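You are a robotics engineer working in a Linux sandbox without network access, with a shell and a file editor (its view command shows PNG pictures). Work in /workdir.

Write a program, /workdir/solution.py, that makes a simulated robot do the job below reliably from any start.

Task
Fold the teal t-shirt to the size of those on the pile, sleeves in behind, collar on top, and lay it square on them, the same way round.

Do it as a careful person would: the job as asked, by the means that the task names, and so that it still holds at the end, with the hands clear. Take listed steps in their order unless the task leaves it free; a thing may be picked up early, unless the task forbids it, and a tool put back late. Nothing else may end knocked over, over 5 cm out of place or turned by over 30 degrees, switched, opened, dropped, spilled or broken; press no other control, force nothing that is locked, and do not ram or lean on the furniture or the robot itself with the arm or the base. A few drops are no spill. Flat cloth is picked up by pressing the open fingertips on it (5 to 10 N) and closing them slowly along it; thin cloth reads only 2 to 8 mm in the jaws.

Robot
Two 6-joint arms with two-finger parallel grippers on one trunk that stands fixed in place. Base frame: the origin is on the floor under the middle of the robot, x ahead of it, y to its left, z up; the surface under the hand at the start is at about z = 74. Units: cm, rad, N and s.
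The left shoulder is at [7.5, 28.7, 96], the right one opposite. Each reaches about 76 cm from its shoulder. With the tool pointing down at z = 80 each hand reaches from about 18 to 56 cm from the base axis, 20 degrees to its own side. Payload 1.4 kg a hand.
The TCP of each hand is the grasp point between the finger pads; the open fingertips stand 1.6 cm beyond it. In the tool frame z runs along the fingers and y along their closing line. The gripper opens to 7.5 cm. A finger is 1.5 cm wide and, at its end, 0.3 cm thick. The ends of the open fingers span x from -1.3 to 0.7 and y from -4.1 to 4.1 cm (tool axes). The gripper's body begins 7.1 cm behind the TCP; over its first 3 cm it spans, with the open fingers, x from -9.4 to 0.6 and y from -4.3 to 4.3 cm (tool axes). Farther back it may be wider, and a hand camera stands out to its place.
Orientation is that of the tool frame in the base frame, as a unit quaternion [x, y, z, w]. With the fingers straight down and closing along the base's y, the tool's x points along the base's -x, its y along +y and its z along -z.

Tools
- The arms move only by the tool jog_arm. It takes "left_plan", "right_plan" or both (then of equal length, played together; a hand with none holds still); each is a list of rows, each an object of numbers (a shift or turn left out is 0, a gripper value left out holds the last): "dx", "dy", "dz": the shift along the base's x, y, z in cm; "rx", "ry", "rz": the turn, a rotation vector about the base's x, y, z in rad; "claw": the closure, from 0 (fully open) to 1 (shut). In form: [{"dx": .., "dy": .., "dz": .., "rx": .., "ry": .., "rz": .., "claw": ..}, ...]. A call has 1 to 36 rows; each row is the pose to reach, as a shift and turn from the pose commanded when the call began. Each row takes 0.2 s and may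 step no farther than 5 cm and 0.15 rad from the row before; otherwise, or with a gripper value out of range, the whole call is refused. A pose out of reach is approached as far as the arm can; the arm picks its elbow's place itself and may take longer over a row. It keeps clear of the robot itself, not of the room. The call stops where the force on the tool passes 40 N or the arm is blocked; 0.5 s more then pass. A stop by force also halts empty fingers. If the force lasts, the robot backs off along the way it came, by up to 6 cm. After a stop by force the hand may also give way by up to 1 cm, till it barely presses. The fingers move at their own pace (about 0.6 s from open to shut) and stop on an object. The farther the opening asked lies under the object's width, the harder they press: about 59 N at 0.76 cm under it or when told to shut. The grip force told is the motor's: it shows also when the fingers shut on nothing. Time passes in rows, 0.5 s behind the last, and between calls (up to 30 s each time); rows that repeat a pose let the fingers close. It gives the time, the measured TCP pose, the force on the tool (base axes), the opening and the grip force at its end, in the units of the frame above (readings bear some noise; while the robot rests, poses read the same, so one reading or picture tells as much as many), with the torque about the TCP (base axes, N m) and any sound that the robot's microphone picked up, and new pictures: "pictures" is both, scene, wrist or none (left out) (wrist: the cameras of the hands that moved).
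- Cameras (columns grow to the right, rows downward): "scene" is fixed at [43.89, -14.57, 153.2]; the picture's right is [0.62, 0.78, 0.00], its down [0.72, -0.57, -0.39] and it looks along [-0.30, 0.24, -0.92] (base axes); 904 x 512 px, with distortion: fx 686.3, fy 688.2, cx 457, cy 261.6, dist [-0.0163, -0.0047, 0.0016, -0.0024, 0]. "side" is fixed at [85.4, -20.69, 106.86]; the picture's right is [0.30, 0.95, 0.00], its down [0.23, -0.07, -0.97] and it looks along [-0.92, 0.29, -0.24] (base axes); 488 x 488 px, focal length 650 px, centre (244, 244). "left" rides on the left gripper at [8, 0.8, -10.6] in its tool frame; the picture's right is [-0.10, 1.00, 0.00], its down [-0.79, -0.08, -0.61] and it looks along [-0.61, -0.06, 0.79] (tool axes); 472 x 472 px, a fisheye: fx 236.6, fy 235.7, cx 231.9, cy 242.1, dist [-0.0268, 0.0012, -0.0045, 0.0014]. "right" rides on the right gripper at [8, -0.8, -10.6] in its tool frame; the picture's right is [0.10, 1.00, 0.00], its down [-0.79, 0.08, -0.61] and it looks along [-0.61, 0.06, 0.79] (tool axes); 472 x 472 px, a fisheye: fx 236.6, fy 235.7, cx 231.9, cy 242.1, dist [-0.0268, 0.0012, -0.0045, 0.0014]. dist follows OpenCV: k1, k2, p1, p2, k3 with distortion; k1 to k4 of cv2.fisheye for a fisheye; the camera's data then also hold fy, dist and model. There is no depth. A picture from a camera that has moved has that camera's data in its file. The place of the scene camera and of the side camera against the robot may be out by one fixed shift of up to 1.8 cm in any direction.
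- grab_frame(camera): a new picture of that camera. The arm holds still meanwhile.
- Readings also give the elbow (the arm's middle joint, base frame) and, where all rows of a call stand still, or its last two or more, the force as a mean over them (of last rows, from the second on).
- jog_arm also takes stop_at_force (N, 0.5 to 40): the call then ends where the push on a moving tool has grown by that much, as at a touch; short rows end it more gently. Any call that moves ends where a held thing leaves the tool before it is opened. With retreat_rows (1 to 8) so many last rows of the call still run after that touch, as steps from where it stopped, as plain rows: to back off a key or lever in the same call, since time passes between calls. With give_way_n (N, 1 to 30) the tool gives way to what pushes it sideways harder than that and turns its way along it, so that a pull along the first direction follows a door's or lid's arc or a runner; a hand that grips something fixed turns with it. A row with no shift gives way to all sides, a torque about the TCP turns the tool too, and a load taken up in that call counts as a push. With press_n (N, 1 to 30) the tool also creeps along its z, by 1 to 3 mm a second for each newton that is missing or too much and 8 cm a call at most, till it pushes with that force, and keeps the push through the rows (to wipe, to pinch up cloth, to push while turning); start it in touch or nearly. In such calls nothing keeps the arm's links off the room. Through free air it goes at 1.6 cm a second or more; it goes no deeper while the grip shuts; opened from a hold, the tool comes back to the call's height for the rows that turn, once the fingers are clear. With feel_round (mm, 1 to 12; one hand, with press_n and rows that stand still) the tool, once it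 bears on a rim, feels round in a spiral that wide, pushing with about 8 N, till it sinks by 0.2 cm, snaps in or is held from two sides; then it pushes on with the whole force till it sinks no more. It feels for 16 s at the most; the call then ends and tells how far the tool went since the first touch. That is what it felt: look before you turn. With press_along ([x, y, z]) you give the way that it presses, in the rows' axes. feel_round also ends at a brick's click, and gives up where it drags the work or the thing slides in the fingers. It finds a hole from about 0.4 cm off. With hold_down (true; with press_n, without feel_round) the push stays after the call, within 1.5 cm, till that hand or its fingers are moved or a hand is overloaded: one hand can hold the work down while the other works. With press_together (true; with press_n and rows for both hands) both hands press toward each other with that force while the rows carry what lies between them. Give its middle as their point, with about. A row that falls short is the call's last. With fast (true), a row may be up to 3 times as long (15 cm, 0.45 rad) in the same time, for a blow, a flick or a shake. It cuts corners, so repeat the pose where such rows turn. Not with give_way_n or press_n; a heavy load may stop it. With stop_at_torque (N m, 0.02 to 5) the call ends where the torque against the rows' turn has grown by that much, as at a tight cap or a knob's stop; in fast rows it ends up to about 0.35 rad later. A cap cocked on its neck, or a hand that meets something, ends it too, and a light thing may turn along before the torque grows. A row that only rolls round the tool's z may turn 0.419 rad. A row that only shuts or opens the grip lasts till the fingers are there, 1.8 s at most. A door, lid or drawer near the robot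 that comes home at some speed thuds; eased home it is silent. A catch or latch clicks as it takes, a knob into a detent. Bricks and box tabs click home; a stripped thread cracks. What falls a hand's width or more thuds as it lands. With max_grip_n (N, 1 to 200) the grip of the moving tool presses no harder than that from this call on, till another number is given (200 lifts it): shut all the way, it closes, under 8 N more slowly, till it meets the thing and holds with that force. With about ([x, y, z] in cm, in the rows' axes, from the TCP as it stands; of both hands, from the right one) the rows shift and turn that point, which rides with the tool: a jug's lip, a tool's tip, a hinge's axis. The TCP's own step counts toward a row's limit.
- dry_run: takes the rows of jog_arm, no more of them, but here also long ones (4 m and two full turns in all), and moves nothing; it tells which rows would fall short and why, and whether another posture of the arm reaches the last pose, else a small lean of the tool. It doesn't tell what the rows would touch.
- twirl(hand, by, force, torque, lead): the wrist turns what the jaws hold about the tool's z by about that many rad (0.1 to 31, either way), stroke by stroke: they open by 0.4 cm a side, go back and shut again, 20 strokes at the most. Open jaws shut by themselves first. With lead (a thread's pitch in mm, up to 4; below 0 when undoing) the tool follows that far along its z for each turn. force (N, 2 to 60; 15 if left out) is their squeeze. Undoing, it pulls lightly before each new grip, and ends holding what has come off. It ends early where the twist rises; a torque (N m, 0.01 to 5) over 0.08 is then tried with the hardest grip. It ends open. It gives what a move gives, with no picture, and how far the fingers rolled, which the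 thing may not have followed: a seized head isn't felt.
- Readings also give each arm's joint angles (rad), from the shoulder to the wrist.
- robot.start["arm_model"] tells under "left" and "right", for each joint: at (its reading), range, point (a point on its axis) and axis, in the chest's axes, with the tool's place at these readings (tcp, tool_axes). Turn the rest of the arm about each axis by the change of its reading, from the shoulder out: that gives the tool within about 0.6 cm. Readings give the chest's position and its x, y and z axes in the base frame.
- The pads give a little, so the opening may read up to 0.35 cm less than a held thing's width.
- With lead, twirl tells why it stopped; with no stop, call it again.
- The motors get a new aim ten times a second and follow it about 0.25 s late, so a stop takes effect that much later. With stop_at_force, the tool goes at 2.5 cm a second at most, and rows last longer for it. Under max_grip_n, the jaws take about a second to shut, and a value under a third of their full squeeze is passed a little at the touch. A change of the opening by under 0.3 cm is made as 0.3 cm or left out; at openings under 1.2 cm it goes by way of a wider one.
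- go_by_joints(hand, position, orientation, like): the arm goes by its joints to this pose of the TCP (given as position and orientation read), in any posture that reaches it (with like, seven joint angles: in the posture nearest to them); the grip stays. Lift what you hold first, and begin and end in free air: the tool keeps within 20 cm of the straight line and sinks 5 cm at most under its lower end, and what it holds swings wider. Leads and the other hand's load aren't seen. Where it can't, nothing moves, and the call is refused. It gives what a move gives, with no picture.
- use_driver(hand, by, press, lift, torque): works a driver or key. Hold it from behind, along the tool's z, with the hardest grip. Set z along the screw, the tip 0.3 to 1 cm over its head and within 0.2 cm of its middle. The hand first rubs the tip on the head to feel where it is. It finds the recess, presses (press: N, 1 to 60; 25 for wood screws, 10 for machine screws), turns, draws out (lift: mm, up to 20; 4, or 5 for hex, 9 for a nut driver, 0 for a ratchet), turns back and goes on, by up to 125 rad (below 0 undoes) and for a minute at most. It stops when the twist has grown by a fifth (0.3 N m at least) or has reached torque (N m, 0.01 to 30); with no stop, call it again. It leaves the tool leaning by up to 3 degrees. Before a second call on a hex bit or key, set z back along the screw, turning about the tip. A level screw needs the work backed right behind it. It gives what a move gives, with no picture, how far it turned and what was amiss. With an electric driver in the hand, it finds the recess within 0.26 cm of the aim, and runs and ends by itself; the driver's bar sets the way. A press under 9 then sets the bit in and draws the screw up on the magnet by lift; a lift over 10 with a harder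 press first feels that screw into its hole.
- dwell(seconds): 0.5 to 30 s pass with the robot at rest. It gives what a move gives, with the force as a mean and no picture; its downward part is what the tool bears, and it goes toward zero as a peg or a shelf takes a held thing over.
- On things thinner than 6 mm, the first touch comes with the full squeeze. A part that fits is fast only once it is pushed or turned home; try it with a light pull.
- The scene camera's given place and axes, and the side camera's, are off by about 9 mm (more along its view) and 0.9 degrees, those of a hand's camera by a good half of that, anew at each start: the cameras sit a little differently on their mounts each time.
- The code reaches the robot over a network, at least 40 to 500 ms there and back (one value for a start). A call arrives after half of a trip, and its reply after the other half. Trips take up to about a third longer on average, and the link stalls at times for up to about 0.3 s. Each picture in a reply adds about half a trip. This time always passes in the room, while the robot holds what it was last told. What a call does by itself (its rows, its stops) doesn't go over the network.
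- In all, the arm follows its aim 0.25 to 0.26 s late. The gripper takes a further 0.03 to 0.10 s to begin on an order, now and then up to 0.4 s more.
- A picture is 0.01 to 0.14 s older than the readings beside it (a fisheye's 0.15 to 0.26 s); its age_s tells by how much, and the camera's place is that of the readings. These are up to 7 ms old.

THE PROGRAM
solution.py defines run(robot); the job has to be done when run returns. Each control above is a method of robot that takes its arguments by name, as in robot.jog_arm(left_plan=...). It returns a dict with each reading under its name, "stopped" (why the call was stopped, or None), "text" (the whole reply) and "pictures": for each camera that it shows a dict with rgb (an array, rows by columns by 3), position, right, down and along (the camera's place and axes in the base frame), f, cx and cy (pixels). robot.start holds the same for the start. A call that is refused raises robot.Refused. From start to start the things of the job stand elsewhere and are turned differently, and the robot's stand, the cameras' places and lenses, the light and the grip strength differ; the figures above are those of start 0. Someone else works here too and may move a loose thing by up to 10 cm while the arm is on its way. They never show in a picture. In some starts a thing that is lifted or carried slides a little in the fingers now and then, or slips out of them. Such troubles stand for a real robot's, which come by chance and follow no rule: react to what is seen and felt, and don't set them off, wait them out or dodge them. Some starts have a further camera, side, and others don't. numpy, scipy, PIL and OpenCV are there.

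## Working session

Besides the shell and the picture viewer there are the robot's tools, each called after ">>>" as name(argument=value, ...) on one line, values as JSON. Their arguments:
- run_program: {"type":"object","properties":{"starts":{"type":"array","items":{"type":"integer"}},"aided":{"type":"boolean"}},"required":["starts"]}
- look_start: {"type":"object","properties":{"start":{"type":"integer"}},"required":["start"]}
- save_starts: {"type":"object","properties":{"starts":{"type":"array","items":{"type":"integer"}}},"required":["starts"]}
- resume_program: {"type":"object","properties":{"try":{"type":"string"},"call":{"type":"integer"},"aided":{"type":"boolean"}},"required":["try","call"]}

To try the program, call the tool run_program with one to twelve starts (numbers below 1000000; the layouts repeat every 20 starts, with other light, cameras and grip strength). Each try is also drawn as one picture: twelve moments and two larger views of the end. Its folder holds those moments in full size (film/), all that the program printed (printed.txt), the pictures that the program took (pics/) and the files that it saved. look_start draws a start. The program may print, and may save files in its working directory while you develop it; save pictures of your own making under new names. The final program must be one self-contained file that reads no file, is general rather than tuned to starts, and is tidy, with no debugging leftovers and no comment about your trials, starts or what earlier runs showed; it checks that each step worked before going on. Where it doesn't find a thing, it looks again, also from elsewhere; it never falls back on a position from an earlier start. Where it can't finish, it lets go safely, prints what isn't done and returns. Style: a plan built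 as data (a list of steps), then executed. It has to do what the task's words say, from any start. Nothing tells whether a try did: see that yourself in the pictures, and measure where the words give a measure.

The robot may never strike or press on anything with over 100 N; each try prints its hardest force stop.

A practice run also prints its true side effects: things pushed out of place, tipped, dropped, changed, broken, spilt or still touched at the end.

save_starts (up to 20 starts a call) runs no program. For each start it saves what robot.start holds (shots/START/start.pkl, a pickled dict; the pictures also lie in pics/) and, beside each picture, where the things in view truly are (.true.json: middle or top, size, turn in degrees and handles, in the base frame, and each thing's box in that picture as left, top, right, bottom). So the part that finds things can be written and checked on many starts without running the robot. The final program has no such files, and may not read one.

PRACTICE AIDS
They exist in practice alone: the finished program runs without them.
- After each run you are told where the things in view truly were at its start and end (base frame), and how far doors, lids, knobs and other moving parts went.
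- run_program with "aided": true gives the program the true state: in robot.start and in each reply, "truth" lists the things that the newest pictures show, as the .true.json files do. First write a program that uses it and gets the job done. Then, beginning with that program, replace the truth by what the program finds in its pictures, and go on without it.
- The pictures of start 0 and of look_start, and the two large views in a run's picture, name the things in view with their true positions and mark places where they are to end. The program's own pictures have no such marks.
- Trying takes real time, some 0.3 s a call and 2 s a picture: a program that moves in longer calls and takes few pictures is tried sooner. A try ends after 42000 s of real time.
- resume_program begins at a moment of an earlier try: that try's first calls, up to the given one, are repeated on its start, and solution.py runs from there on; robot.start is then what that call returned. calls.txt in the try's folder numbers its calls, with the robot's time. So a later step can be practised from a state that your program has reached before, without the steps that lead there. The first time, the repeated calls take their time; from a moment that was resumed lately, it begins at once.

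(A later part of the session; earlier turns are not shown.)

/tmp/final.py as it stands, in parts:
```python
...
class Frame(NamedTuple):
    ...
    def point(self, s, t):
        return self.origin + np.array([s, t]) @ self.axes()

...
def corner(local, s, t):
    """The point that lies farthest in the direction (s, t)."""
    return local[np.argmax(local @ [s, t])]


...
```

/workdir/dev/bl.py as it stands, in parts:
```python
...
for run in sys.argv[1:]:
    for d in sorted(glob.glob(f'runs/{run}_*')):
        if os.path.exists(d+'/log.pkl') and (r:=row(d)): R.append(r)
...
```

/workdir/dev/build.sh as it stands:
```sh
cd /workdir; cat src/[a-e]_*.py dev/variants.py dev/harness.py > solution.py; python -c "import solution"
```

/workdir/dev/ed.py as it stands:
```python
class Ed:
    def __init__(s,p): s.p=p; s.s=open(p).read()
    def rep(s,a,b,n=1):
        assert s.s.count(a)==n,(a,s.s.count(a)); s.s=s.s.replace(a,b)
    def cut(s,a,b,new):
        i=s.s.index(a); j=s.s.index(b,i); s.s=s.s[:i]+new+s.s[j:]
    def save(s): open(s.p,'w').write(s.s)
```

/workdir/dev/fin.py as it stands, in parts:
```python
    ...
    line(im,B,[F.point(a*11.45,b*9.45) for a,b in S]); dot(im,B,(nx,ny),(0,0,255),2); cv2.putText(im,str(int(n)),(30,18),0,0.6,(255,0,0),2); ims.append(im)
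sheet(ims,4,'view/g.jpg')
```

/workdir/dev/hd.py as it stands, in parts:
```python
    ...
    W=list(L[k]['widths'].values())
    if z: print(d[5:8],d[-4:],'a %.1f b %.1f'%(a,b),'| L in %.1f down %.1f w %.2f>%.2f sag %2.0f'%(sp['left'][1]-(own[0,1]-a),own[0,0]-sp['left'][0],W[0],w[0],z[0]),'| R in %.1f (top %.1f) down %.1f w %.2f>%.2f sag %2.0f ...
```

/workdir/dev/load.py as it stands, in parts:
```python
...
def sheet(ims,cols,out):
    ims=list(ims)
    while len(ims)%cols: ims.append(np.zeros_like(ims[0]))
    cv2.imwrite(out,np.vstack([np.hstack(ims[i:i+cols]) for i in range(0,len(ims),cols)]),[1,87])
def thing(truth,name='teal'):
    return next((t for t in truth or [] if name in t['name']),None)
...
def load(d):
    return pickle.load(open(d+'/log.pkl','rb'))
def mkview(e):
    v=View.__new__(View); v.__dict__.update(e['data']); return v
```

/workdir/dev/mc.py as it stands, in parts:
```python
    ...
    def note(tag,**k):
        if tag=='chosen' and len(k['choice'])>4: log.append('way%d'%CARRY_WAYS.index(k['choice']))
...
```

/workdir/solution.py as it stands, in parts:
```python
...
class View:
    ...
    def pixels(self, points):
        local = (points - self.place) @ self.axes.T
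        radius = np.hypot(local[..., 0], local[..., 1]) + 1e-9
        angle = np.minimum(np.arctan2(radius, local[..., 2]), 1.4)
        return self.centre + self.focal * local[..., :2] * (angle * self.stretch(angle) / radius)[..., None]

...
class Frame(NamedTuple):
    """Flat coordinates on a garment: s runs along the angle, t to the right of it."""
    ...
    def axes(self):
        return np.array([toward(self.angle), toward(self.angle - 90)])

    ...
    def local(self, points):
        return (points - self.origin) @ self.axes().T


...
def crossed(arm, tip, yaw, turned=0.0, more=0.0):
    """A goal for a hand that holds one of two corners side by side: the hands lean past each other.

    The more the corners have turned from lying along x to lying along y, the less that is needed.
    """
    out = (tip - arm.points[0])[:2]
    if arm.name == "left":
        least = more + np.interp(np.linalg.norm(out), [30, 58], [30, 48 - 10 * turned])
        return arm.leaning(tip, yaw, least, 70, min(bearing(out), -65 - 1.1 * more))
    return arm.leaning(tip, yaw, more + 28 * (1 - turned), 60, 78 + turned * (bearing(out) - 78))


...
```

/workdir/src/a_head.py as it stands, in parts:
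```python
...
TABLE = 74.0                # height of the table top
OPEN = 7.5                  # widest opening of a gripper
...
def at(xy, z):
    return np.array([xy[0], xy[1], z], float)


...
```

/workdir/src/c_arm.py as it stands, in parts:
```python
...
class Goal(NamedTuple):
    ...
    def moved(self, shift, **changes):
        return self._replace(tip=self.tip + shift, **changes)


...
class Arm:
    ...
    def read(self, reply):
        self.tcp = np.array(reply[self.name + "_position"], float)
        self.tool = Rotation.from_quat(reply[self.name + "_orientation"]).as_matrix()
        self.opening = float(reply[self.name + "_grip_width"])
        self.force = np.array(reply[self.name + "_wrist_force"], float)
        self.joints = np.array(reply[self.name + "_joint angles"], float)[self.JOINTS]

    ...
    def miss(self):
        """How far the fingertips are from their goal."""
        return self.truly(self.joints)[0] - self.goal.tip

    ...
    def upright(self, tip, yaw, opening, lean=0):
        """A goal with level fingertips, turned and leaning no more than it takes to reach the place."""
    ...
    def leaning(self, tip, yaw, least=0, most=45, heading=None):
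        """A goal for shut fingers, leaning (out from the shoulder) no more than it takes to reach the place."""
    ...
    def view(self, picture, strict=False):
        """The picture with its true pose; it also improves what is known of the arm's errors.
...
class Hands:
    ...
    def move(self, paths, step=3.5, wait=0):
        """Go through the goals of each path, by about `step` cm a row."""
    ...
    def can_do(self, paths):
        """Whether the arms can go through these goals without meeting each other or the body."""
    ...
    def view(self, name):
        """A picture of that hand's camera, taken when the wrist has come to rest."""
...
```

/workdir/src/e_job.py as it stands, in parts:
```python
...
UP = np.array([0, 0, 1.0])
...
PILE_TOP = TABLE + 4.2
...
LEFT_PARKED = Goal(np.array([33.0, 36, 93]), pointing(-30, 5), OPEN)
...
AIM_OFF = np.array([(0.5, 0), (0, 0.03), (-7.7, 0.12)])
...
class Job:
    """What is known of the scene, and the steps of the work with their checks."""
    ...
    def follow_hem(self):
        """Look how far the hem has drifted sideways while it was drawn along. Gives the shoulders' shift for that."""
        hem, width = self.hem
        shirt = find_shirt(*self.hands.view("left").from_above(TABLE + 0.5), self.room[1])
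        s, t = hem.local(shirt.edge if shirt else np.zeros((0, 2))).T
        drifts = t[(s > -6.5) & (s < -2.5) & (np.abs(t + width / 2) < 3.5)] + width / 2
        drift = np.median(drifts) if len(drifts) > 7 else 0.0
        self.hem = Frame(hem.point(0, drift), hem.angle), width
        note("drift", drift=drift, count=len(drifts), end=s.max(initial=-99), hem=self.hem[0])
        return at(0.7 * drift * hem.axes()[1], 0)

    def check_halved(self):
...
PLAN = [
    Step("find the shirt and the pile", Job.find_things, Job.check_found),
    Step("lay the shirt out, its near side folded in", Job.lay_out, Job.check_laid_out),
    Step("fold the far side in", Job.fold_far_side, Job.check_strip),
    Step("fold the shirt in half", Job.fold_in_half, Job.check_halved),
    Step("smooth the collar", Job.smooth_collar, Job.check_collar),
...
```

```bash
cd /workdir; cat dev/spy.py; python - <<'E'
exec(open('dev/load.py').read())
S=((1,-1),(1,1),(-1,1),(-1,-1))
for d in sorted(glob.glob('runs/03[6-9]_*')+glob.glob('runs/04[145]_*')):
    L=load(d); H=[i for i,e in enumerate(L) if e.get('tag')=='halved']
    J=[i for i in H if 'smooth' in L[i]['where']]
    if not J: continue
    tr=lambda i,n='teal': next(thing(x['reply'].get('truth'),n) for x in L[:i][::-1] if 'reply' in x and thing(x['reply'].get('truth'),n))
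    a,b=tr(H[0]),tr(J[0]); ca,cb=(np.array([corner(np.array(t['corners'])[:,[1,0]],p,q) for p,q in S]) for t in (a,b))
    print(d[5:],'back moved',(cb-ca)[2:,0],'shoulders',(cb-ca)[:2,0],'hem',(np.array(b['own_corners'])-a['own_corners'])[:2,1],'neck %.1f'%(b['neck'][1]-a['neck'][1]),'top',a['top_z'],b['top_z'])
E
```

```text
exec(open('dev/load.py').read())
# spy.py out run starts... : left-camera pictures during the carry, as level pinhole views
out,run=sys.argv[1],sys.argv[2]; rows=[]
for k in sys.argv[3:]:
    L=load(f'runs/{run}_start{k}'); ims=[]
    for e in L:
        if e['kind']=='grab_frame' and 'spy' in e['where']:
            p=e['reply']['pictures']['left']; v=View.__new__(View); v.focal=np.array([p['f'],p['fy']]); v.centre=np.array([p['cx'],p['cy']]); v.dist=np.array(p['dist']); v.axes=np.array([p[n] for n in('right','down','along')]); v.place=np.array(p['position'])
            y=thing(e['reply'].get('truth'),'yellow t') or y0; y0=y; c=y['centre']
            X,Z=np.meshgrid(np.linspace(c[0]+22,c[0]-18,300),np.linspace(108,68,300))
            px=v.pixels(np.dstack([X,np.full_like(X,c[1]),Z])).astype(np.float32)
            im=cv2.remap(np.ascontiguousarray(p['rgb'][...,::-1]),px[...,0],px[...,1],cv2.INTER_CUBIC); im=np.uint8((im/255.)**0.7*255)
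            cv2.putText(im,k,(3,14),0,0.5,(0,255,255),1); ims.append(im)
    rows+=ims; n=len(ims)
sheet(rows,n,out)
036_start6267 back moved [0. 0.] shoulders [3.  0.9] hem [0. 0.] neck 7.4 top 79.9 77.9
036_start6356 back moved [0. 0.] shoulders [2.2 5.1] hem [0. 0.] neck 8.0 top 79.3 77.9
036_start6448 back moved [0. 0.] shoulders [3.2 3. ] hem [0. 0.] neck 8.1 top 78.8 77.7
037_start6569 back moved [-0.1  0. ] shoulders [3.3 2.1] hem [0.  0.1] neck 8.4 top 79.8 77.3
037_start6696 back moved [-0.8  0. ] shoulders [3.5 0. ] hem [0. 0.] neck 4.1 top 79.1 78.8
037_start6719 back moved [ 0.  -0.1] shoulders [3.  2.6] hem [0. 0.] neck 8.4 top 79.2 78.0
038_start6787 back moved [0. 0.] shoulders [4.9 1.4] hem [0. 0.] neck 8.3 top 79.2 77.5
038_start6832 back moved [0. 0.] shoulders [3.5 2.3] hem [0. 0.] neck 8.2 top 79.1 77.8
038_start6896 back moved [0. 0.] shoulders [3.8 0. ] hem [0. 0.] neck 4.7 top 79.0 77.6
038_start6951 back moved [0. 0.] shoulders [2.3 0.5] hem [-0.1  0. ] neck 5.7 top 80.1 77.5
039_start6960 back moved [0. 0.] shoulders [3.8 2.7] hem [0.  0.1] neck 8.7 top 79.1 77.6
039_start7026 back moved [-0.1  0.1] shoulders [3.1 1.5] hem [0.1 0. ] neck 7.5 top 79.6 77.8
039_start7117 back moved [0. 0.] shoulders [3.5 1.3] hem [0.  0.1] neck 7.5 top 79.7 77.2
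039_start7136 back moved [0. 0.] shoulders [3.6 0.6] hem [0.  0.1] neck 7.5 top 79.9 77.6
039_start7179 back moved [-0.1  0. ] shoulders [2.2 3. ] hem [0. 0.] neck 6.8 top 79.2 77.3
041_start7323 back moved [0. 0.] shoulders [3.4 0. ] hem [0.1 0. ] neck 1.8 top 79.0 77.6
041_start7347 back moved [-0.1  0. ] shoulders [4.4 3.2] hem [0. 0.] neck 8.8 top 79.2 77.6
041_start7396 back moved [-0.1  0. ] shoulders [3.4 1.7] hem [0. 0.] neck 8.4 top 80.0 77.9
041_start7409 back moved [0. 0.] shoulders [4.7 0.2] hem [0. 0.] neck 5.1 top 79.0 77.7
041_start7437 back moved [0.  0.1] shoulders [3.7 1.9] hem [0. 0.] neck 8.2 top 79.2 77.5
044_start7732 back moved [-0.1  0. ] shoulders [3. 2.] hem [0. 0.] neck 7.2 top 79.8 78.2
044_start7752 back moved [0. 0.] shoulders [1.1 0.7] hem [0. 0.] neck 5.7 top 79.4 78.0
044_start7787 back moved [0. 0.] shoulders [5.  5.1] hem [0. 0.] neck 8.9 top 79.4 77.8
044_start7816 back moved [0.  0.1] shoulders [2.6 3.5] hem [0.1 0. ] neck 7.8 top 79.8 78.1
044_start7820 back moved [-0.6  0. ] shoulders [3.3 0.1] hem [0. 0.] neck 7.3 top 80.0 77.8
045_start7927 back moved [0. 0.] shoulders [2.3 0. ] hem [0. 0.] neck 0.4 top 79.4 79.5
045_start7945 back moved [0.2 0. ] shoulders [2.6 2.7] hem [0. 0.] neck 8.5 top 78.6 78.1
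045_start7976 back moved [0. 0.] shoulders [3.6 0. ] hem [0. 0.] neck 4.4 top 78.1 77.5
045_start8102 back moved [0. 0.] shoulders [3.4 2.7] hem [0. 0.] neck 8.0 top 79.4 77.2
045_start8133 back moved [0.  0.1] shoulders [3.4 2.5] hem [0.1 0. ] neck 7.9 top 79.8 77.7
```

```bash
cd /workdir; cat > dev/variants.py <<'E'
V = dict(film=())
def variant(number):
    k = number // 20 % 12
    return dict(Z=(2.4, 1.8, 1.2)[k % 3], DUAL=k // 3 % 2, AIM_OFF=np.array([(0.0, 0), (0, 0.03), (-7.7, 0.12)]))
def spy(job, frame, side, tag):
    H = job.hands; arm = H["left"]
    try:
        goal = arm.upright(at(frame.point(0, side * 17.5), TABLE + 3), frame.angle - 90 * side + 180 * 0 + (0 if side > 0 else -180), OPEN, 30) if False else arm.upright(at(frame.point(0, -17.5), TABLE + 3), frame.angle - 90, OPEN, 30)
        path = [goal.moved(12 * UP), goal]
        if not H.can_do({"left": path}): return
        H.move({"left": path}, step=4.5, wait=2); H.view("left"); note(tag, frame=frame)
        H.move({"left": [path[0], LEFT_PARKED]}, step=4.5)
    except Trouble as t:
        note("nospy", text=str(t))
_check = Job.check_on_pile
def check_on_pile(self):
    try: _check(self)
    except PastMending as t: note("fault", text=str(t))
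    box = self.shirt.box(self.pile.angle)[0]; pile = self.pile
    spy(self, pile, -1, "spy1")
    arm = self.hands["right"]
    for t in ((-3.5, 3.5) if DUAL else (0,)):
        path = [arm.upright(at(box.point(s, t), PILE_TOP + z), box.angle, 3.5 if DUAL else 7.0, 8)
                for s, z in ((-7, 10), (-7, 4), (-5, Z), (0, Z), (4, Z), (8, Z - 0.3), (11, Z), (12, 10))]
        self.hands.move({"right": path[:2]}, step=4)
        self.hands.move({"right": path[2:5]}, step=1.5)
        self.hands.move({"right": path[5:]}, step=2)
    self.beneath = None
    try: _check(self)
    except PastMending as t: note("fault", text=str(t))
    spy(self, pile, -1, "spy2")
    self.home = None
Job.check_on_pile = check_on_pile
PLAN[6] = PLAN[6]._replace(check=check_on_pile)
E
sh dev/build.sh; python dev/fake.py 4 10 2>&1 | tail -6; python -c "print(8160//20%12)"
```

```text
The shirt lies folded on the pile.
1, -0.0]}

0
```

>>> run_program(starts=[8160,8184,8206,8229,8250,8275,8297,8307,8325,8356,8374,8392], aided=true)

```text
start 8160: the program ran to its end; ended at 172 s after 86 calls; force stops 0; side effects: tee pile was pushed out of place; picture: runs/046_start8160/film.png
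truly, at the start (base frame, cm): teal t-shirt middle [39.4, 2.7, 75.2], its own corners (two of the hem, then the upper outer ends) [[42.2, 21.0, 75.1], [38.6, 17.2, 74.2], [52.2, 10.7, 74.9], [43.3, -6.2, 74.6]], the middle of its top edge [45.2, -14.0, 74.2], 47% lying open; folded yellow t-shirt middle [45.3, -38.8, 77.1], turned -102.0 degrees; folded white t-shirt middle [45.1, -38.8, 75.0], turned -104.0 degrees
truly, at the end (base frame, cm): teal t-shirt middle [44.5, -26.2, 79.6], its own corners (two of the hem, then the upper outer ends) [[46.7, -19.5, 78.7], [49.1, -26.0, 79.1], [48.2, -22.9, 78.6], [45.4, -25.2, 78.6]], the middle of its top edge [54.8, -20.8, 76.3], 30% lying open; folded yellow t-shirt middle [44.2, -26.8, 77.1], turned -64.0 degrees; folded white t-shirt middle [44.0, -27.3, 75.0], turned -67.0 degrees
The shirt lies folded on the pile.

start 8184: the program ran to its end; ended at 144 s after 76 calls; force stops 0; side effects: tee pile was pushed out of place; picture: runs/046_start8184/film.png
truly, at the start (base frame, cm): teal t-shirt middle [39.6, -1.8, 75.2], its own corners (two of the hem, then the upper outer ends) [[47.1, 15.1, 75.1], [42.6, 12.4, 74.2], [54.1, 2.6, 74.8], [41.0, -11.5, 74.6]], the middle of its top edge [40.8, -19.5, 74.2], 47% lying open; folded yellow t-shirt middle [38.6, -40.8, 77.1], turned -78.0 degrees; folded white t-shirt middle [38.5, -39.9, 75.0], turned -80.0 degrees; wooden cruet stand middle [73.6, -39.0, 75.3], turned 90.0 degrees
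truly, at the end (base frame, cm): teal t-shirt middle [46.5, -27.1, 78.9], its own corners (two of the hem, then the upper outer ends) [[51.4, -25.2, 76.2], [49.0, -32.2, 78.6], [50.1, -24.3, 77.9], [49.1, -28.5, 79.2]], the middle of its top edge [50.0, -29.5, 74.3], 24% lying open; folded yellow t-shirt middle [37.0, -27.9, 77.1], turned -87.0 degrees; folded white t-shirt middle [37.1, -27.6, 75.0], turned -87.0 degrees
The shirt lies folded on the pile.

start 8206: the program ran to its end; ended at 154 s after 84 calls; force stops 0; side effects: tee pile was pushed out of place; picture: runs/046_start8206/film.png
truly, at the start (base frame, cm): teal t-shirt middle [33.9, -9.5, 75.2], its own corners (two of the hem, then the upper outer ends) [[41.1, 7.6, 75.1], [36.7, 4.7, 74.2], [48.3, -4.8, 74.8], [35.5, -19.1, 74.6]], the middle of its top edge [35.5, -27.2, 74.2], 47% lying open; folded yellow t-shirt middle [44.9, -46.7, 77.1], turned -95.0 degrees; folded white t-shirt middle [44.7, -46.8, 75.0], turned -98.0 degrees
truly, at the end (base frame, cm): teal t-shirt middle [52.9, -24.6, 78.2], its own corners (two of the hem, then the upper outer ends) [[54.2, -18.9, 75.6], [59.1, -25.4, 75.6], [53.5, -20.4, 77.6], [55.9, -24.3, 77.4]], the middle of its top edge [54.3, -25.1, 74.2], 22% lying open; folded yellow t-shirt middle [42.7, -28.3, 77.1], turned -70.0 degrees; folded white t-shirt middle [42.4, -28.4, 75.0], turned -71.0 degrees
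The shirt lies folded on the pile.

start 8229: the program ran to its end; ended at 169 s after 84 calls; force stops 0; side effects: tee pile was pushed out of place; picture: runs/046_start8229/film.png
truly, at the start (base frame, cm): teal t-shirt middle [42.6, 7.1, 75.2], its own corners (two of the hem, then the upper outer ends) [[46.1, 25.3, 75.1], [42.3, 21.6, 74.2], [55.7, 14.7, 74.8], [46.2, -2.0, 74.6]], the middle of its top edge [47.8, -9.9, 74.2], 47% lying open; folded yellow t-shirt middle [47.8, -35.4, 77.1], turned -77.0 degrees; folded white t-shirt middle [47.7, -34.5, 75.0], turned -79.0 degrees
truly, at the end (base frame, cm): teal t-shirt middle [43.4, -26.7, 79.4], its own corners (two of the hem, then the upper outer ends) [[48.0, -19.9, 79.1], [50.9, -28.8, 79.1], [46.1, -22.3, 78.9], [44.3, -25.2, 79.4]], the middle of its top edge [54.1, -21.8, 78.3], 32% lying open; folded yellow t-shirt middle [45.0, -26.2, 77.1], turned -67.0 degrees; folded white t-shirt middle [44.8, -26.6, 75.0], turned -69.0 degrees; wooden cruet stand middle [73.6, -29.0, 75.3], turned 90.0 degrees
The shirt lies folded on the pile.

start 8250: the program ran to its end; ended at 156 s after 79 calls; force stops 0; side effects: tee pile was pushed out of place; picture: runs/046_start8250/film.png
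truly, at the start (base frame, cm): teal t-shirt middle [33.3, 0.1, 75.2], its own corners (two of the hem, then the upper outer ends) [[39.2, 17.7, 75.1], [34.9, 14.5, 74.2], [47.3, 5.9, 74.8], [35.7, -9.4, 74.6]], the middle of its top edge [36.2, -17.4, 74.2], 48% lying open; folded yellow t-shirt middle [45.3, -40.6, 77.1], turned -74.0 degrees; folded white t-shirt middle [45.2, -39.9, 75.0], turned -76.0 degrees
truly, at the end (base frame, cm): teal t-shirt middle [51.2, -24.4, 78.9], its own corners (two of the hem, then the upper outer ends) [[52.5, -20.1, 76.3], [53.4, -26.5, 78.2], [52.4, -22.9, 77.1], [54.0, -25.0, 78.5]], the middle of its top edge [55.2, -26.8, 74.2], 22% lying open; folded yellow t-shirt middle [41.5, -28.6, 77.1], turned -69.0 degrees; folded white t-shirt middle [41.4, -28.8, 75.0], turned -71.0 degrees
The shirt lies folded on the pile.

start 8275: the program ran to its end; ended at 161 s after 81 calls; force stops 0; side effects: tee pile was pushed out of place; picture: runs/046_start8275/film.png
truly, at the start (base frame, cm): teal t-shirt middle [37.8, 2.6, 75.2], its own corners (two of the hem, then the upper outer ends) [[47.2, 18.6, 75.1], [42.4, 16.4, 74.2], [52.7, 5.3, 74.9], [38.1, -7.2, 74.6]], the middle of its top edge [37.0, -15.1, 74.2], 47% lying open; folded yellow t-shirt middle [40.2, -36.1, 77.1], turned -91.0 degrees; folded white t-shirt middle [40.0, -36.0, 75.0], turned -94.0 degrees
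truly, at the end (base frame, cm): teal t-shirt middle [53.1, -24.3, 77.7], its own corners (two of the hem, then the upper outer ends) [[53.6, -19.9, 75.5], [55.6, -26.7, 75.4], [52.3, -22.8, 75.4], [56.0, -25.1, 75.7]], the middle of its top edge [53.2, -29.7, 74.2], 19% lying open; folded yellow t-shirt middle [39.8, -28.7, 77.1], turned -78.0 degrees; folded white t-shirt middle [39.8, -28.2, 75.0], turned -79.0 degrees
The shirt lies folded on the pile.

start 8297: the program ran to its end; ended at 152 s after 86 calls; force stops 0; side effects: tee pile was pushed out of place; picture: runs/046_start8297/film.png
truly, at the start (base frame, cm): teal t-shirt middle [37.2, -8.7, 75.2], its own corners (two of the hem, then the upper outer ends) [[39.5, 9.7, 75.1], [36.0, 5.8, 74.2], [49.8, -0.3, 74.9], [41.4, -17.5, 74.6]], the middle of its top edge [43.5, -25.3, 74.2], 47% lying open; folded yellow t-shirt middle [40.4, -47.6, 77.1], turned -74.0 degrees; folded white t-shirt middle [40.2, -46.8, 75.0], turned -76.0 degrees; wooden cruet stand middle [68.6, -44.0, 75.3], turned 90.0 degrees
truly, at the end (base frame, cm): teal t-shirt middle [35.6, -29.6, 79.5], its own corners (two of the hem, then the upper outer ends) [[40.6, -23.0, 78.8], [41.8, -32.7, 79.2], [39.1, -26.1, 78.7], [37.4, -29.1, 79.3]], the middle of its top edge [47.3, -26.7, 78.3], 31% lying open; folded yellow t-shirt middle [36.0, -29.3, 77.1], turned -78.0 degrees; folded white t-shirt middle [36.0, -28.8, 75.0], turned -78.0 degrees
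The shirt lies folded on the pile.

start 8307: the program ran to its end; ended at 189 s after 87 calls; force stops 0; side effects: tee pile was pushed out of place; picture: runs/046_start8307/film.png
truly, at the start (base frame, cm): teal t-shirt middle [30.7, -2.2, 75.2], its own corners (two of the hem, then the upper outer ends) [[36.2, 15.5, 75.1], [32.0, 12.2, 74.2], [44.5, 3.9, 74.9], [33.3, -11.6, 74.6]], the middle of its top edge [34.0, -19.6, 74.2], 47% lying open; folded yellow t-shirt middle [32.5, -40.8, 77.1], turned -71.0 degrees; folded white t-shirt middle [32.3, -40.3, 75.0], turned -74.0 degrees; bread basket middle [69.0, 34.0, 76.0], turned 90.0 degrees; checked napkin middle [68.9, -0.5, 75.3], its own corners [[83.1, 14.2, 74.0], [57.3, 17.0, 74.0], [58.0, -17.0, 74.0], [74.2, -18.6, 74.0]], 65% lying open
truly, at the end (base frame, cm): teal t-shirt middle [42.1, -30.1, 78.5], its own corners (two of the hem, then the upper outer ends) [[45.1, -25.6, 76.2], [44.8, -31.0, 77.0], [46.3, -36.4, 78.3], [43.8, -30.1, 78.1]], the middle of its top edge [45.6, -30.7, 74.2], 23% lying open; folded yellow t-shirt middle [31.6, -30.7, 77.1], turned -90.0 degrees; folded white t-shirt middle [31.4, -30.7, 75.0], turned -90.0 degrees; bread basket middle [69.0, 34.0, 76.0], turned 90.0 degrees
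The shirt lies folded on the pile.

start 8325: the program ran to its end; ended at 132 s after 73 calls; force stops 0; side effects: none; picture: runs/046_start8325/film.png
truly, at the start (base frame, cm): teal t-shirt middle [36.2, 10.5, 75.2], its own corners (two of the hem, then the upper outer ends) [[44.6, 27.1, 75.1], [39.9, 24.5, 74.2], [50.9, 14.2, 74.8], [37.2, 0.8, 74.6]], the middle of its top edge [36.6, -7.2, 74.2], 47% lying open; folded yellow t-shirt middle [36.0, -27.8, 77.1], turned -92.0 degrees; folded white t-shirt middle [35.9, -27.7, 75.0], turned -95.0 degrees
truly, at the end (base frame, cm): teal t-shirt middle [46.8, -26.2, 78.3], its own corners (two of the hem, then the upper outer ends) [[50.0, -20.5, 76.2], [50.9, -26.0, 75.1], [48.3, -22.0, 77.4], [48.9, -26.7, 78.8]], the middle of its top edge [49.5, -26.9, 74.3], 23% lying open; folded yellow t-shirt middle [36.0, -27.8, 77.1], turned -92.0 degrees; folded white t-shirt middle [35.9, -27.7, 75.0], turned -95.0 degrees
The shirt lies folded on the pile.

start 8356: the program ran to its end; ended at 197 s after 90 calls; force stops 0; side effects: tee pile was pushed out of place; picture: runs/046_start8356/film.png
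truly, at the start (base frame, cm): teal t-shirt middle [31.4, 3.2, 75.2], its own corners (two of the hem, then the upper outer ends) [[38.2, 20.4, 75.1], [33.8, 17.5, 74.2], [45.7, 8.2, 74.8], [33.2, -6.4, 74.6]], the middle of its top edge [33.4, -14.4, 74.2], 47% lying open; folded yellow t-shirt middle [38.2, -41.2, 77.1], turned -76.0 degrees; folded white t-shirt middle [38.0, -40.3, 75.0], turned -78.0 degrees; checked napkin middle [68.9, -0.5, 75.3], its own corners [[83.1, 14.2, 74.0], [57.3, 17.0, 74.0], [58.0, -17.0, 74.0], [74.2, -18.6, 74.0]], 65% lying open
truly, at the end (base frame, cm): teal t-shirt middle [46.8, -25.2, 79.0], its own corners (two of the hem, then the upper outer ends) [[47.1, -20.7, 78.4], [47.9, -25.5, 78.6], [50.1, -28.9, 77.3], [47.8, -23.5, 78.1]], the middle of its top edge [48.9, -23.6, 74.2], 20% lying open; folded yellow t-shirt middle [36.7, -28.0, 77.1], turned -83.0 degrees; folded white t-shirt middle [36.6, -27.6, 75.0], turned -84.0 degrees; bread basket middle [69.0, 34.0, 76.0], turned 90.0 degrees; wooden cruet stand middle [63.6, -34.0, 75.3], turned 90.0 degrees
The shirt lies folded on the pile.

start 8374: the program ran to its end; ended at 151 s after 79 calls; force stops 0; side effects: tee pile was pushed out of place; picture: runs/046_start8374/film.png
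truly, at the start (base frame, cm): teal t-shirt middle [31.9, 2.0, 75.2], its own corners (two of the hem, then the upper outer ends) [[37.0, 19.8, 75.1], [33.0, 16.5, 74.2], [45.6, 8.4, 74.8], [34.6, -7.4, 74.6]], the middle of its top edge [35.5, -15.3, 74.2], 47% lying open; folded yellow t-shirt middle [42.6, -34.2, 77.1], turned -68.0 degrees; folded white t-shirt middle [42.4, -33.8, 75.0], turned -71.0 degrees
truly, at the end (base frame, cm): teal t-shirt middle [51.4, -24.1, 78.5], its own corners (two of the hem, then the upper outer ends) [[53.7, -20.9, 75.1], [54.6, -27.3, 75.9], [52.2, -21.4, 77.4], [54.3, -23.3, 78.3]], the middle of its top edge [53.7, -26.3, 74.2], 20% lying open; folded yellow t-shirt middle [40.7, -28.9, 77.1], turned -70.0 degrees; folded white t-shirt middle [40.7, -29.1, 75.0], turned -70.0 degrees; wooden cruet stand middle [68.6, -29.0, 75.3], turned 90.0 degrees
The shirt lies folded on the pile.

start 8392: the program ran to its end; ended at 162 s after 91 calls; force stops 0; side effects: tee pile was pushed out of place; picture: runs/046_start8392/film.png
truly, at the start (base frame, cm): teal t-shirt middle [30.5, -2.2, 75.2], its own corners (two of the hem, then the upper outer ends) [[37.9, 14.8, 75.1], [33.4, 12.0, 74.2], [44.9, 2.4, 74.9], [32.0, -11.8, 74.6]], the middle of its top edge [31.9, -19.9, 74.2], 47% lying open; folded yellow t-shirt middle [38.1, -39.6, 77.1], turned -104.0 degrees; folded white t-shirt middle [38.0, -39.4, 75.0], turned -106.0 degrees; wooden cruet stand middle [68.6, -39.0, 75.3], turned 90.0 degrees
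truly, at the end (base frame, cm): teal t-shirt middle [51.8, -26.4, 77.9], its own corners (two of the hem, then the upper outer ends) [[51.7, -22.8, 74.3], [56.2, -29.9, 75.5], [52.0, -22.9, 76.4], [56.3, -26.7, 77.0]], the middle of its top edge [52.5, -32.0, 74.4], 19% lying open; folded yellow t-shirt middle [39.0, -29.2, 77.1], turned -80.0 degrees; folded white t-shirt middle [39.1, -28.7, 75.0], turned -80.0 degrees
The shirt lies folded on the pile.
```

```bash
cd /workdir; cp old/final_040.py solution.py; cat > dev/spy2.py <<'E'
exec(open('dev/load.py').read())
ims=[]; S=((1,-1),(1,1),(-1,1),(-1,-1))
for d in sorted(glob.glob('runs/046_*')):
    L=load(d); ix=lambda tag:[i for i,e in enumerate(L) if e.get('tag')==tag]
    tr=lambda i,n='teal': next(thing(x['reply'].get('truth'),n) for x in L[:i][::-1] if 'reply' in x and thing(x['reply'].get('truth'),n))
    v0=L[ix('variant')[0]]
    if v0['Z']>2:
        for i in ix('placed')[:2]:
            t=tr(i); y=tr(i,'yellow t'); P=Frame(np.array(y['centre'][:2]),y['yaw']+90); c=P.local(np.array(t['corners'])[:,:2]); c=np.array([corner(c,a,b) for a,b in S])
            print(d[-4:],v0['DUAL'],'corners s',c[:,0],'hem',P.local(np.array(t['own_corners'])[:2,:2])[:,0],'neck %.1f'%P.local(np.array(t['neck'][:2]))[0],'top %.1f'%(t['top_z']-78.2))
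    if not ix('spy1'): continue
    i=ix('spy1')[0]; v=mkview([e for e in L[:i] if e['kind']=='view'][-1]); y=tr(i,'yellow t'); P=Frame(np.array(y['centre'][:2]),y['yaw']+90)
    s,z=np.meshgrid(np.linspace(-17,17,408),np.linspace(87,72,180)); xy=P.origin+s[...,None]*P.axes()[0]-7*P.axes()[1]
    px=v.pixels(np.dstack([xy,z])).astype(np.float32); im=cv2.remap(np.ascontiguousarray(v.rgb[...,::-1]),px[...,0],px[...,1],cv2.INTER_CUBIC); im=np.uint8((im/255.)**0.65*255)
    cv2.putText(im,d[-4:],(3,14),0,0.5,(0,255,255),1); ims.append(im)
sheet(ims,3,'view/g.jpg')
E
python dev/spy2.py
```

```text
8160 0 corners s [  9.5  10.2  -9.3 -10.1] hem [5.  3.7] neck 11.0 top 4.4
8160 0 corners s [ 9.4 12.7 -6.6 -9.1] hem [5.4 4.8] neck 12.2 top 4.8
8229 1 corners s [  9.   10.2 -11.  -10.9] hem [5.2 4.4] neck 10.1 top 3.7
8229 1 corners s [  9.   10.2 -11.  -10.9] hem [5.2 4.4] neck 10.1 top 3.5
8297 0 corners s [  9.9  11.2 -10.   -9.6] hem [5.6 4.7] neck 11.3 top 4.3
8297 0 corners s [10.2 11.4 -9.9 -9.4] hem [5.8 5. ] neck 11.6 top 4.0
8356 1 corners s [  8.8  11.3 -10.1 -10.3] hem [5.4 3.1] neck 10.8 top 4.2
8356 1 corners s [10.8 19.9  8.4  2.3] hem [11.2 11.4] neck 12.6 top 6.0
```

View /workdir/view/g.jpg

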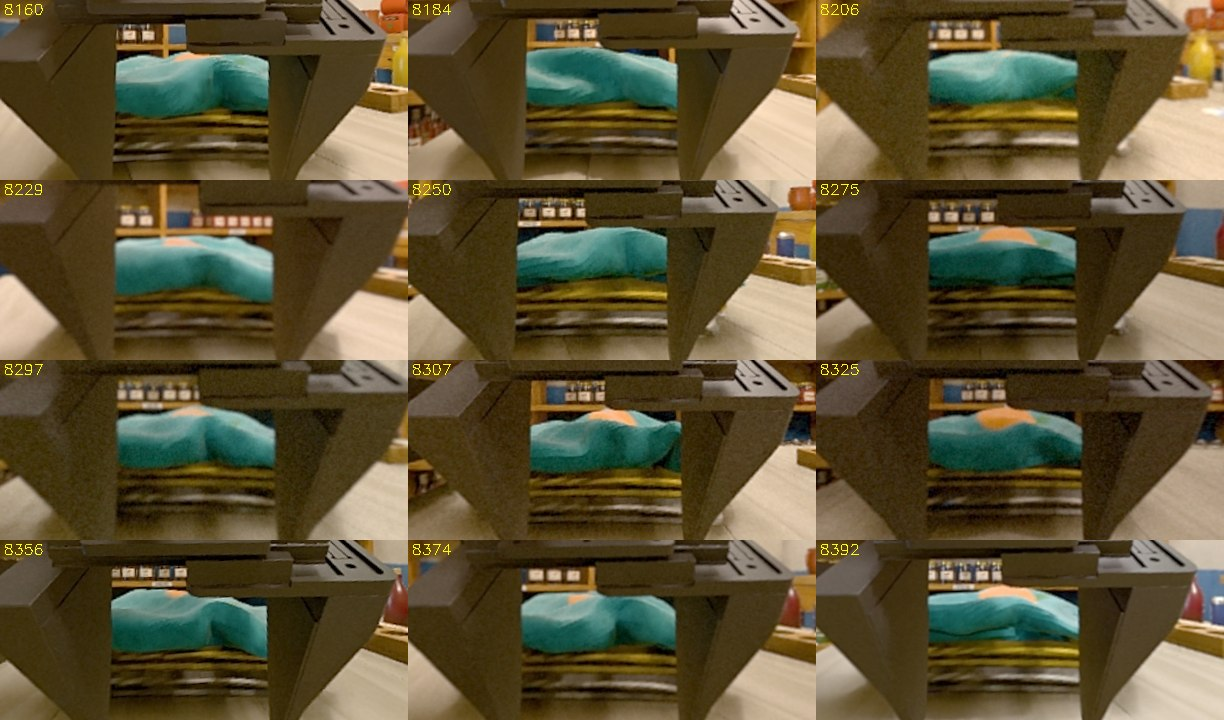

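```bash
cd /workdir; cat > dev/fp.py <<'E'
exec(open('dev/load.py').read())
# fp.py RUNS: the free flap against where the neck lands
R=[]; S=((1,-1),(1,1),(-1,1),(-1,-1))
for run in sys.argv[1:]:
  for d in sorted(glob.glob(f'runs/{run}_*')):
    L=load(d); ix=lambda tag:[i for i,e in enumerate(L) if e.get('tag')==tag]
    if not ix('placed'): continue
    tr=lambda i,n='teal': next(thing(x['reply'].get('truth'),n) for x in L[:i][::-1] if 'reply' in x and thing(x['reply'].get('truth'),n))
    ic=ix('carry')[0]; C=L[ic]; t1=tr(ic); B=Frame(np.array(C['box'][0]),C['box'][1]); c1=B.local(np.array(t1['corners'])[:,:2]); c1=np.array([corner(c1,a,b) for a,b in S])
    n1=B.local(np.array(t1['neck'][:2])); h1=B.local(np.array(t1['own_corners'])[:2,:2])
    ip=ix('placed')[0]; t2=tr(ip); y=tr(ip,'yellow t'); P=Frame(np.array(y['centre'][:2]),y['yaw']+90); c2=P.local(np.array(t2['corners'])[:,:2]); c2=np.array([corner(c2,a,b) for a,b in S])
    n2=P.local(np.array(t2['neck'][:2])); s=C['hang']-C['length']/2; dr=L[ix('drift')[0]]; hf=L[ix('half')[0]]
    ch=L[[i for i in ix('chosen') if 'carry' in L[i]['where']][0]]['choice']
    R.append([int(run),int(d.split('start')[-1]),C['length'],C['length']-C['hang'],n1[0]-s,n1[0]-c1[2:,0].mean()-(n2[0]-c2[2:,0].mean()),n1[0]-h1[0,0],h1[0,0]-s,dr['end'],dr['count'],hf['drag'],hf['hem'],np.mean([p[0] for p in hf['spots'].values()]),len(ix('halved'))>1,P.origin[0],P.angle,ch[1],ch[2],t2['top_z']-78.2])
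R=np.array(R,float); N='run n len0 flap Tflap loss neck-hem margin end count drag hem first stroked px ang sooner head h2'.split(); pickle.dump((R,N),open('/tmp/fp.pkl','wb'))
print(' '.join('%5s'%k[:5] for k in N))
for r in R[np.argsort(R[:,4])][-26:]: print('%5d %5d'%tuple(r[:2]),' '.join('%5.1f'%v for v in r[2:]))
Q=R[R[:,0]!=45]; print('mean       ',' '.join('%5.1f'%v for v in Q[:,2:].mean(0))); print('sd         ',' '.join('%5.1f'%v for v in Q[:,2:].std(0)))
C=np.corrcoef(Q[:,2:].T)
for k in ('len0','Tflap','loss','neck-hem'): print('%11s'%k,' '.join('%5.2f'%v for v in C[N.index(k)-2]))
E
python dev/fp.py 037 038 039 041 044 045 046 2>&1 | grep -v -i "warn\|c /="
```

```text
  run     n  len0  flap Tflap  loss neck- margi   end count  drag   hem first strok    px   ang soone  head    h2
   46  8275  23.3   7.9   8.4   1.8   6.0   2.4  -0.8  16.0  18.1  42.8   2.7   0.0  39.8  12.0   0.0 -82.0   4.8
   46  8392  23.5   8.3   8.5   1.5   6.8   1.7  -1.5  17.0  17.8  42.5   2.4   0.0  39.0  10.0   0.0 -82.0   4.4
   46  8206  23.5   8.3   8.5   1.8   6.6   1.9  -1.1  16.0  17.7  42.4   2.1   0.0  42.7  20.0   0.0 -82.0   4.2
   38  6878  23.7   8.6   8.5   2.8   6.1   2.3  -1.5  16.0  17.2  42.5   2.4   0.0  41.0  16.0   0.0 -82.0   5.0
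   44  7716  23.4   8.1   8.5   1.8   7.0   1.5  -1.2  16.0  18.3  42.8   2.7   0.0  36.8   6.0   0.0 -82.0   4.5
   46  8250  23.2   7.8   8.5   1.5   6.3   2.2  -1.1  16.0  18.2  42.6   2.6   0.0  41.5  21.0   0.0 -82.0   4.8
   44  7766  23.5   8.3   8.5   2.2   6.3   2.2  -1.1  16.0  17.9  43.1   2.7   0.0  42.9  20.0   0.0 -82.0   4.3
   38  6853  23.5   8.3   8.5   1.6   7.6   1.0  -1.0  16.0  18.5  42.6   2.6   0.0  43.6  21.0   0.0 -82.0   4.5
   38  6934  23.7   8.6   8.6   1.4   6.9   1.7  -2.0  18.0  17.8  42.7   2.7   0.0  40.4  21.0   0.0 -82.0   4.7
   41  7396  23.5   8.2   8.7   1.0   6.1   2.6  -1.4  16.0  17.6  42.1   2.6   1.0  36.8   4.0   0.0 -82.0   4.3
   37  6651  23.5   8.3   8.8   1.5   6.4   2.4  -1.1  16.0  18.0  42.9   2.7   0.0  45.2  23.0   0.0   0.0   4.0
   44  7816  23.6   8.3   8.8   1.5   6.6   2.2  -1.5  16.0  18.2  42.8   2.5   1.0  36.6   6.0   0.0 -82.0   4.6
   39  7136  23.8   8.6   8.8   1.2   6.4   2.4  -1.9  16.0  18.0  43.1   2.8   1.0  36.7   7.0   0.0 -82.0   4.7
   45  8003  23.5   8.8   8.9   1.9   6.6   2.3  -1.0  16.0  18.0  42.5   2.6   0.0  49.4  21.0   0.0 -82.0   4.1
   45  7976  23.5   8.8   9.1   1.7   7.0   2.1  -1.2  16.0  17.2  42.8   2.6   1.0  36.6   5.0   0.0 -70.0   4.3
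   45  8081  23.5   8.8   9.1   6.0   7.5   1.7  -1.3  16.0  17.9  42.5   2.6   0.0  35.7   4.0   0.0 -70.0   5.4
   46  8307  24.2   9.2   9.1   2.8   7.7   1.4  -1.1  16.0  18.0  43.2   2.5   0.0  31.6   0.0   0.0 -82.0   5.2
   45  8133  23.7   9.1   9.3   1.6   6.9   2.4  -0.9  16.0  17.9  42.3   2.7   1.0  43.2  21.0   0.0 -82.0   4.5
   45  8048  24.5  10.2  10.3   6.9   8.5   1.8  -0.8  16.0  17.2  42.9   2.5   0.0  39.1  14.0   0.0 -82.0   4.5
   45  8031  24.2  10.1  10.4   4.0   7.7   2.7  -1.2  16.0  17.2  42.5   2.8   0.0  45.0  26.0   0.0 -82.0   4.2
   45  8078  24.3  10.2  10.4   5.9   7.6   2.8  -1.2  16.0  18.0  42.8   2.5   0.0  41.2  19.0   0.0 -82.0   4.7
   45  7945  24.1  10.0  10.4   9.5   8.5   1.9  -0.7  16.0  21.4  43.0   2.5   1.0  36.0  -2.0   0.0 -82.0   4.9
   45  7927  24.4  10.0  10.4   7.1   9.0   1.4  -1.6  16.0  18.4  43.1   2.5   1.0  31.4   2.0   0.0 -82.0   5.3
   45  7992  24.2  10.1  10.5   5.4   7.5   2.9  -0.3  16.0  17.8  42.9   3.0   0.0  38.9  11.0   0.0 -82.0   4.7
   45  8102  24.3  10.3  10.6   6.9   8.5   2.1  -0.9  16.0  17.9  42.8   2.5   1.0  40.5  12.0   0.0 -82.0   4.5
   45  8159  24.9  11.1  11.2   9.1   9.5   1.7  -1.1  16.0  18.3  42.7   2.4   0.0  42.0  18.0   0.0 -82.0   5.0
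mean         23.1   7.7   7.8   1.4   5.5   2.3  -0.9  16.1  18.0  42.6   2.6   0.4  39.8  13.6   0.0 -67.7   4.4
sd            0.4   0.6   0.6   0.6   0.9   0.6   0.5   0.6   0.8   0.3   0.2   0.5   4.0   8.2   0.0  31.1   0.4
       len0  1.00  1.00  0.93  0.46  0.81 -0.26 -0.57  0.06  0.02  0.40  0.03 -0.04 -0.22 -0.11   nan  0.10  0.32
      Tflap  0.93  0.93  1.00  0.45  0.81 -0.18 -0.49 -0.01 -0.03  0.29  0.05  0.07 -0.08 -0.00   nan  0.11  0.23
       loss  0.46  0.46  0.45  1.00  0.46 -0.25 -0.28  0.10  0.07  0.18 -0.14 -0.19 -0.38 -0.25   nan -0.06  0.37
   neck-hem  0.81  0.81  0.81  0.46  1.00 -0.72 -0.53  0.12  0.14  0.23 -0.18 -0.11 -0.12 -0.02   nan -0.00  0.23
```

```bash
cd /workdir; python - <<'E'
exec(open('dev/ed.py').read())
e=Ed('src/e_job.py')
e.rep('''        """Look how far the hem has drifted sideways while it was drawn along. Gives the shoulders' shift for that."""
''','''        """Look how far the hem has drifted while it was drawn along. Gives the shoulders' shift for that."""
''')
e.rep('''        drift = np.median(drifts) if len(drifts) > 7 else 0.0
        self.hem = Frame(hem.point(0, drift), hem.angle), width
        note("drift", drift=drift, count=len(drifts), end=s.max(initial=-99), hem=self.hem[0])
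        return at(0.7 * drift * hem.axes()[1], 0)
''','''        drift = np.array([np.clip(s.max() + 0.9, -1.2, 1.2), np.median(drifts)] if len(drifts) > 7 else [0, 0])
        self.hem = Frame(hem.point(*drift), hem.angle), width
        note("drift", drift=drift, count=len(drifts), end=s.max(initial=-99), hem=self.hem[0])
        return at(0.7 * drift @ hem.axes(), 0)
''')
e.save()
E
cat > dev/variants.py <<'E'
V = dict(film=())
def variant(number):
    k = number // 20 % 12
    return dict(PAT=k % 4, AIM_OFF=np.array([(0.1, 0), (0, 0.03), (-7.7, 0.12)]))
_check = Job.check_on_pile
def check_on_pile(self):
    try: _check(self)
    except PastMending as t: note("fault", text=str(t))
    box = self.shirt.box(self.pile.angle)[0]
    arm = self.hands["right"]
    def goal(s, t, z, yaw, opening, lean=0):
        return arm.leaning(at(box.point(s, t), PILE_TOP + z), box.angle + yaw, lean, 40)._replace(opening=opening) if yaw else arm.upright(at(box.point(s, t), PILE_TOP + z), box.angle, opening)
    pats = [[(2, 0, 0)], [(3, 0, 0), (-3.5, 0, 0)], [(1.5, 3.5, 90), (1.5, -3.5, 90)], [(1.5, 0, 90)]][PAT]
    for s, t, yaw in pats:
        o = 2.0 if PAT == 3 else 7.0
        path = [arm.upright(at(box.point(s, t), PILE_TOP + z), box.angle + yaw, o) for z in (7, 4, 1.0)]
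        self.hands.move({"right": path[:2]}, step=4)
        self.hands.move({"right": path[2:]}, step=1.0, wait=1)
        note("pat", force=arm.force, miss=arm.miss())
        if PAT == 3:
            path = [g._replace(opening=7.5) for g in path]
            self.hands.move({"right": path[2:]}, wait=3)
        self.hands.move({"right": path[1::-1]}, step=2)
    self.beneath = None
    _check(self)
Job.check_on_pile = check_on_pile
PLAN[6] = PLAN[6]._replace(check=check_on_pile)
E
sh dev/build.sh; python dev/fake.py 4 10 2>&1 | tail -4; python -c "print(8400//20%12)"
```

```text
Not done: lay the shirt square on the pile (it has not the pile's size).
.0, 0.0]}

0
```

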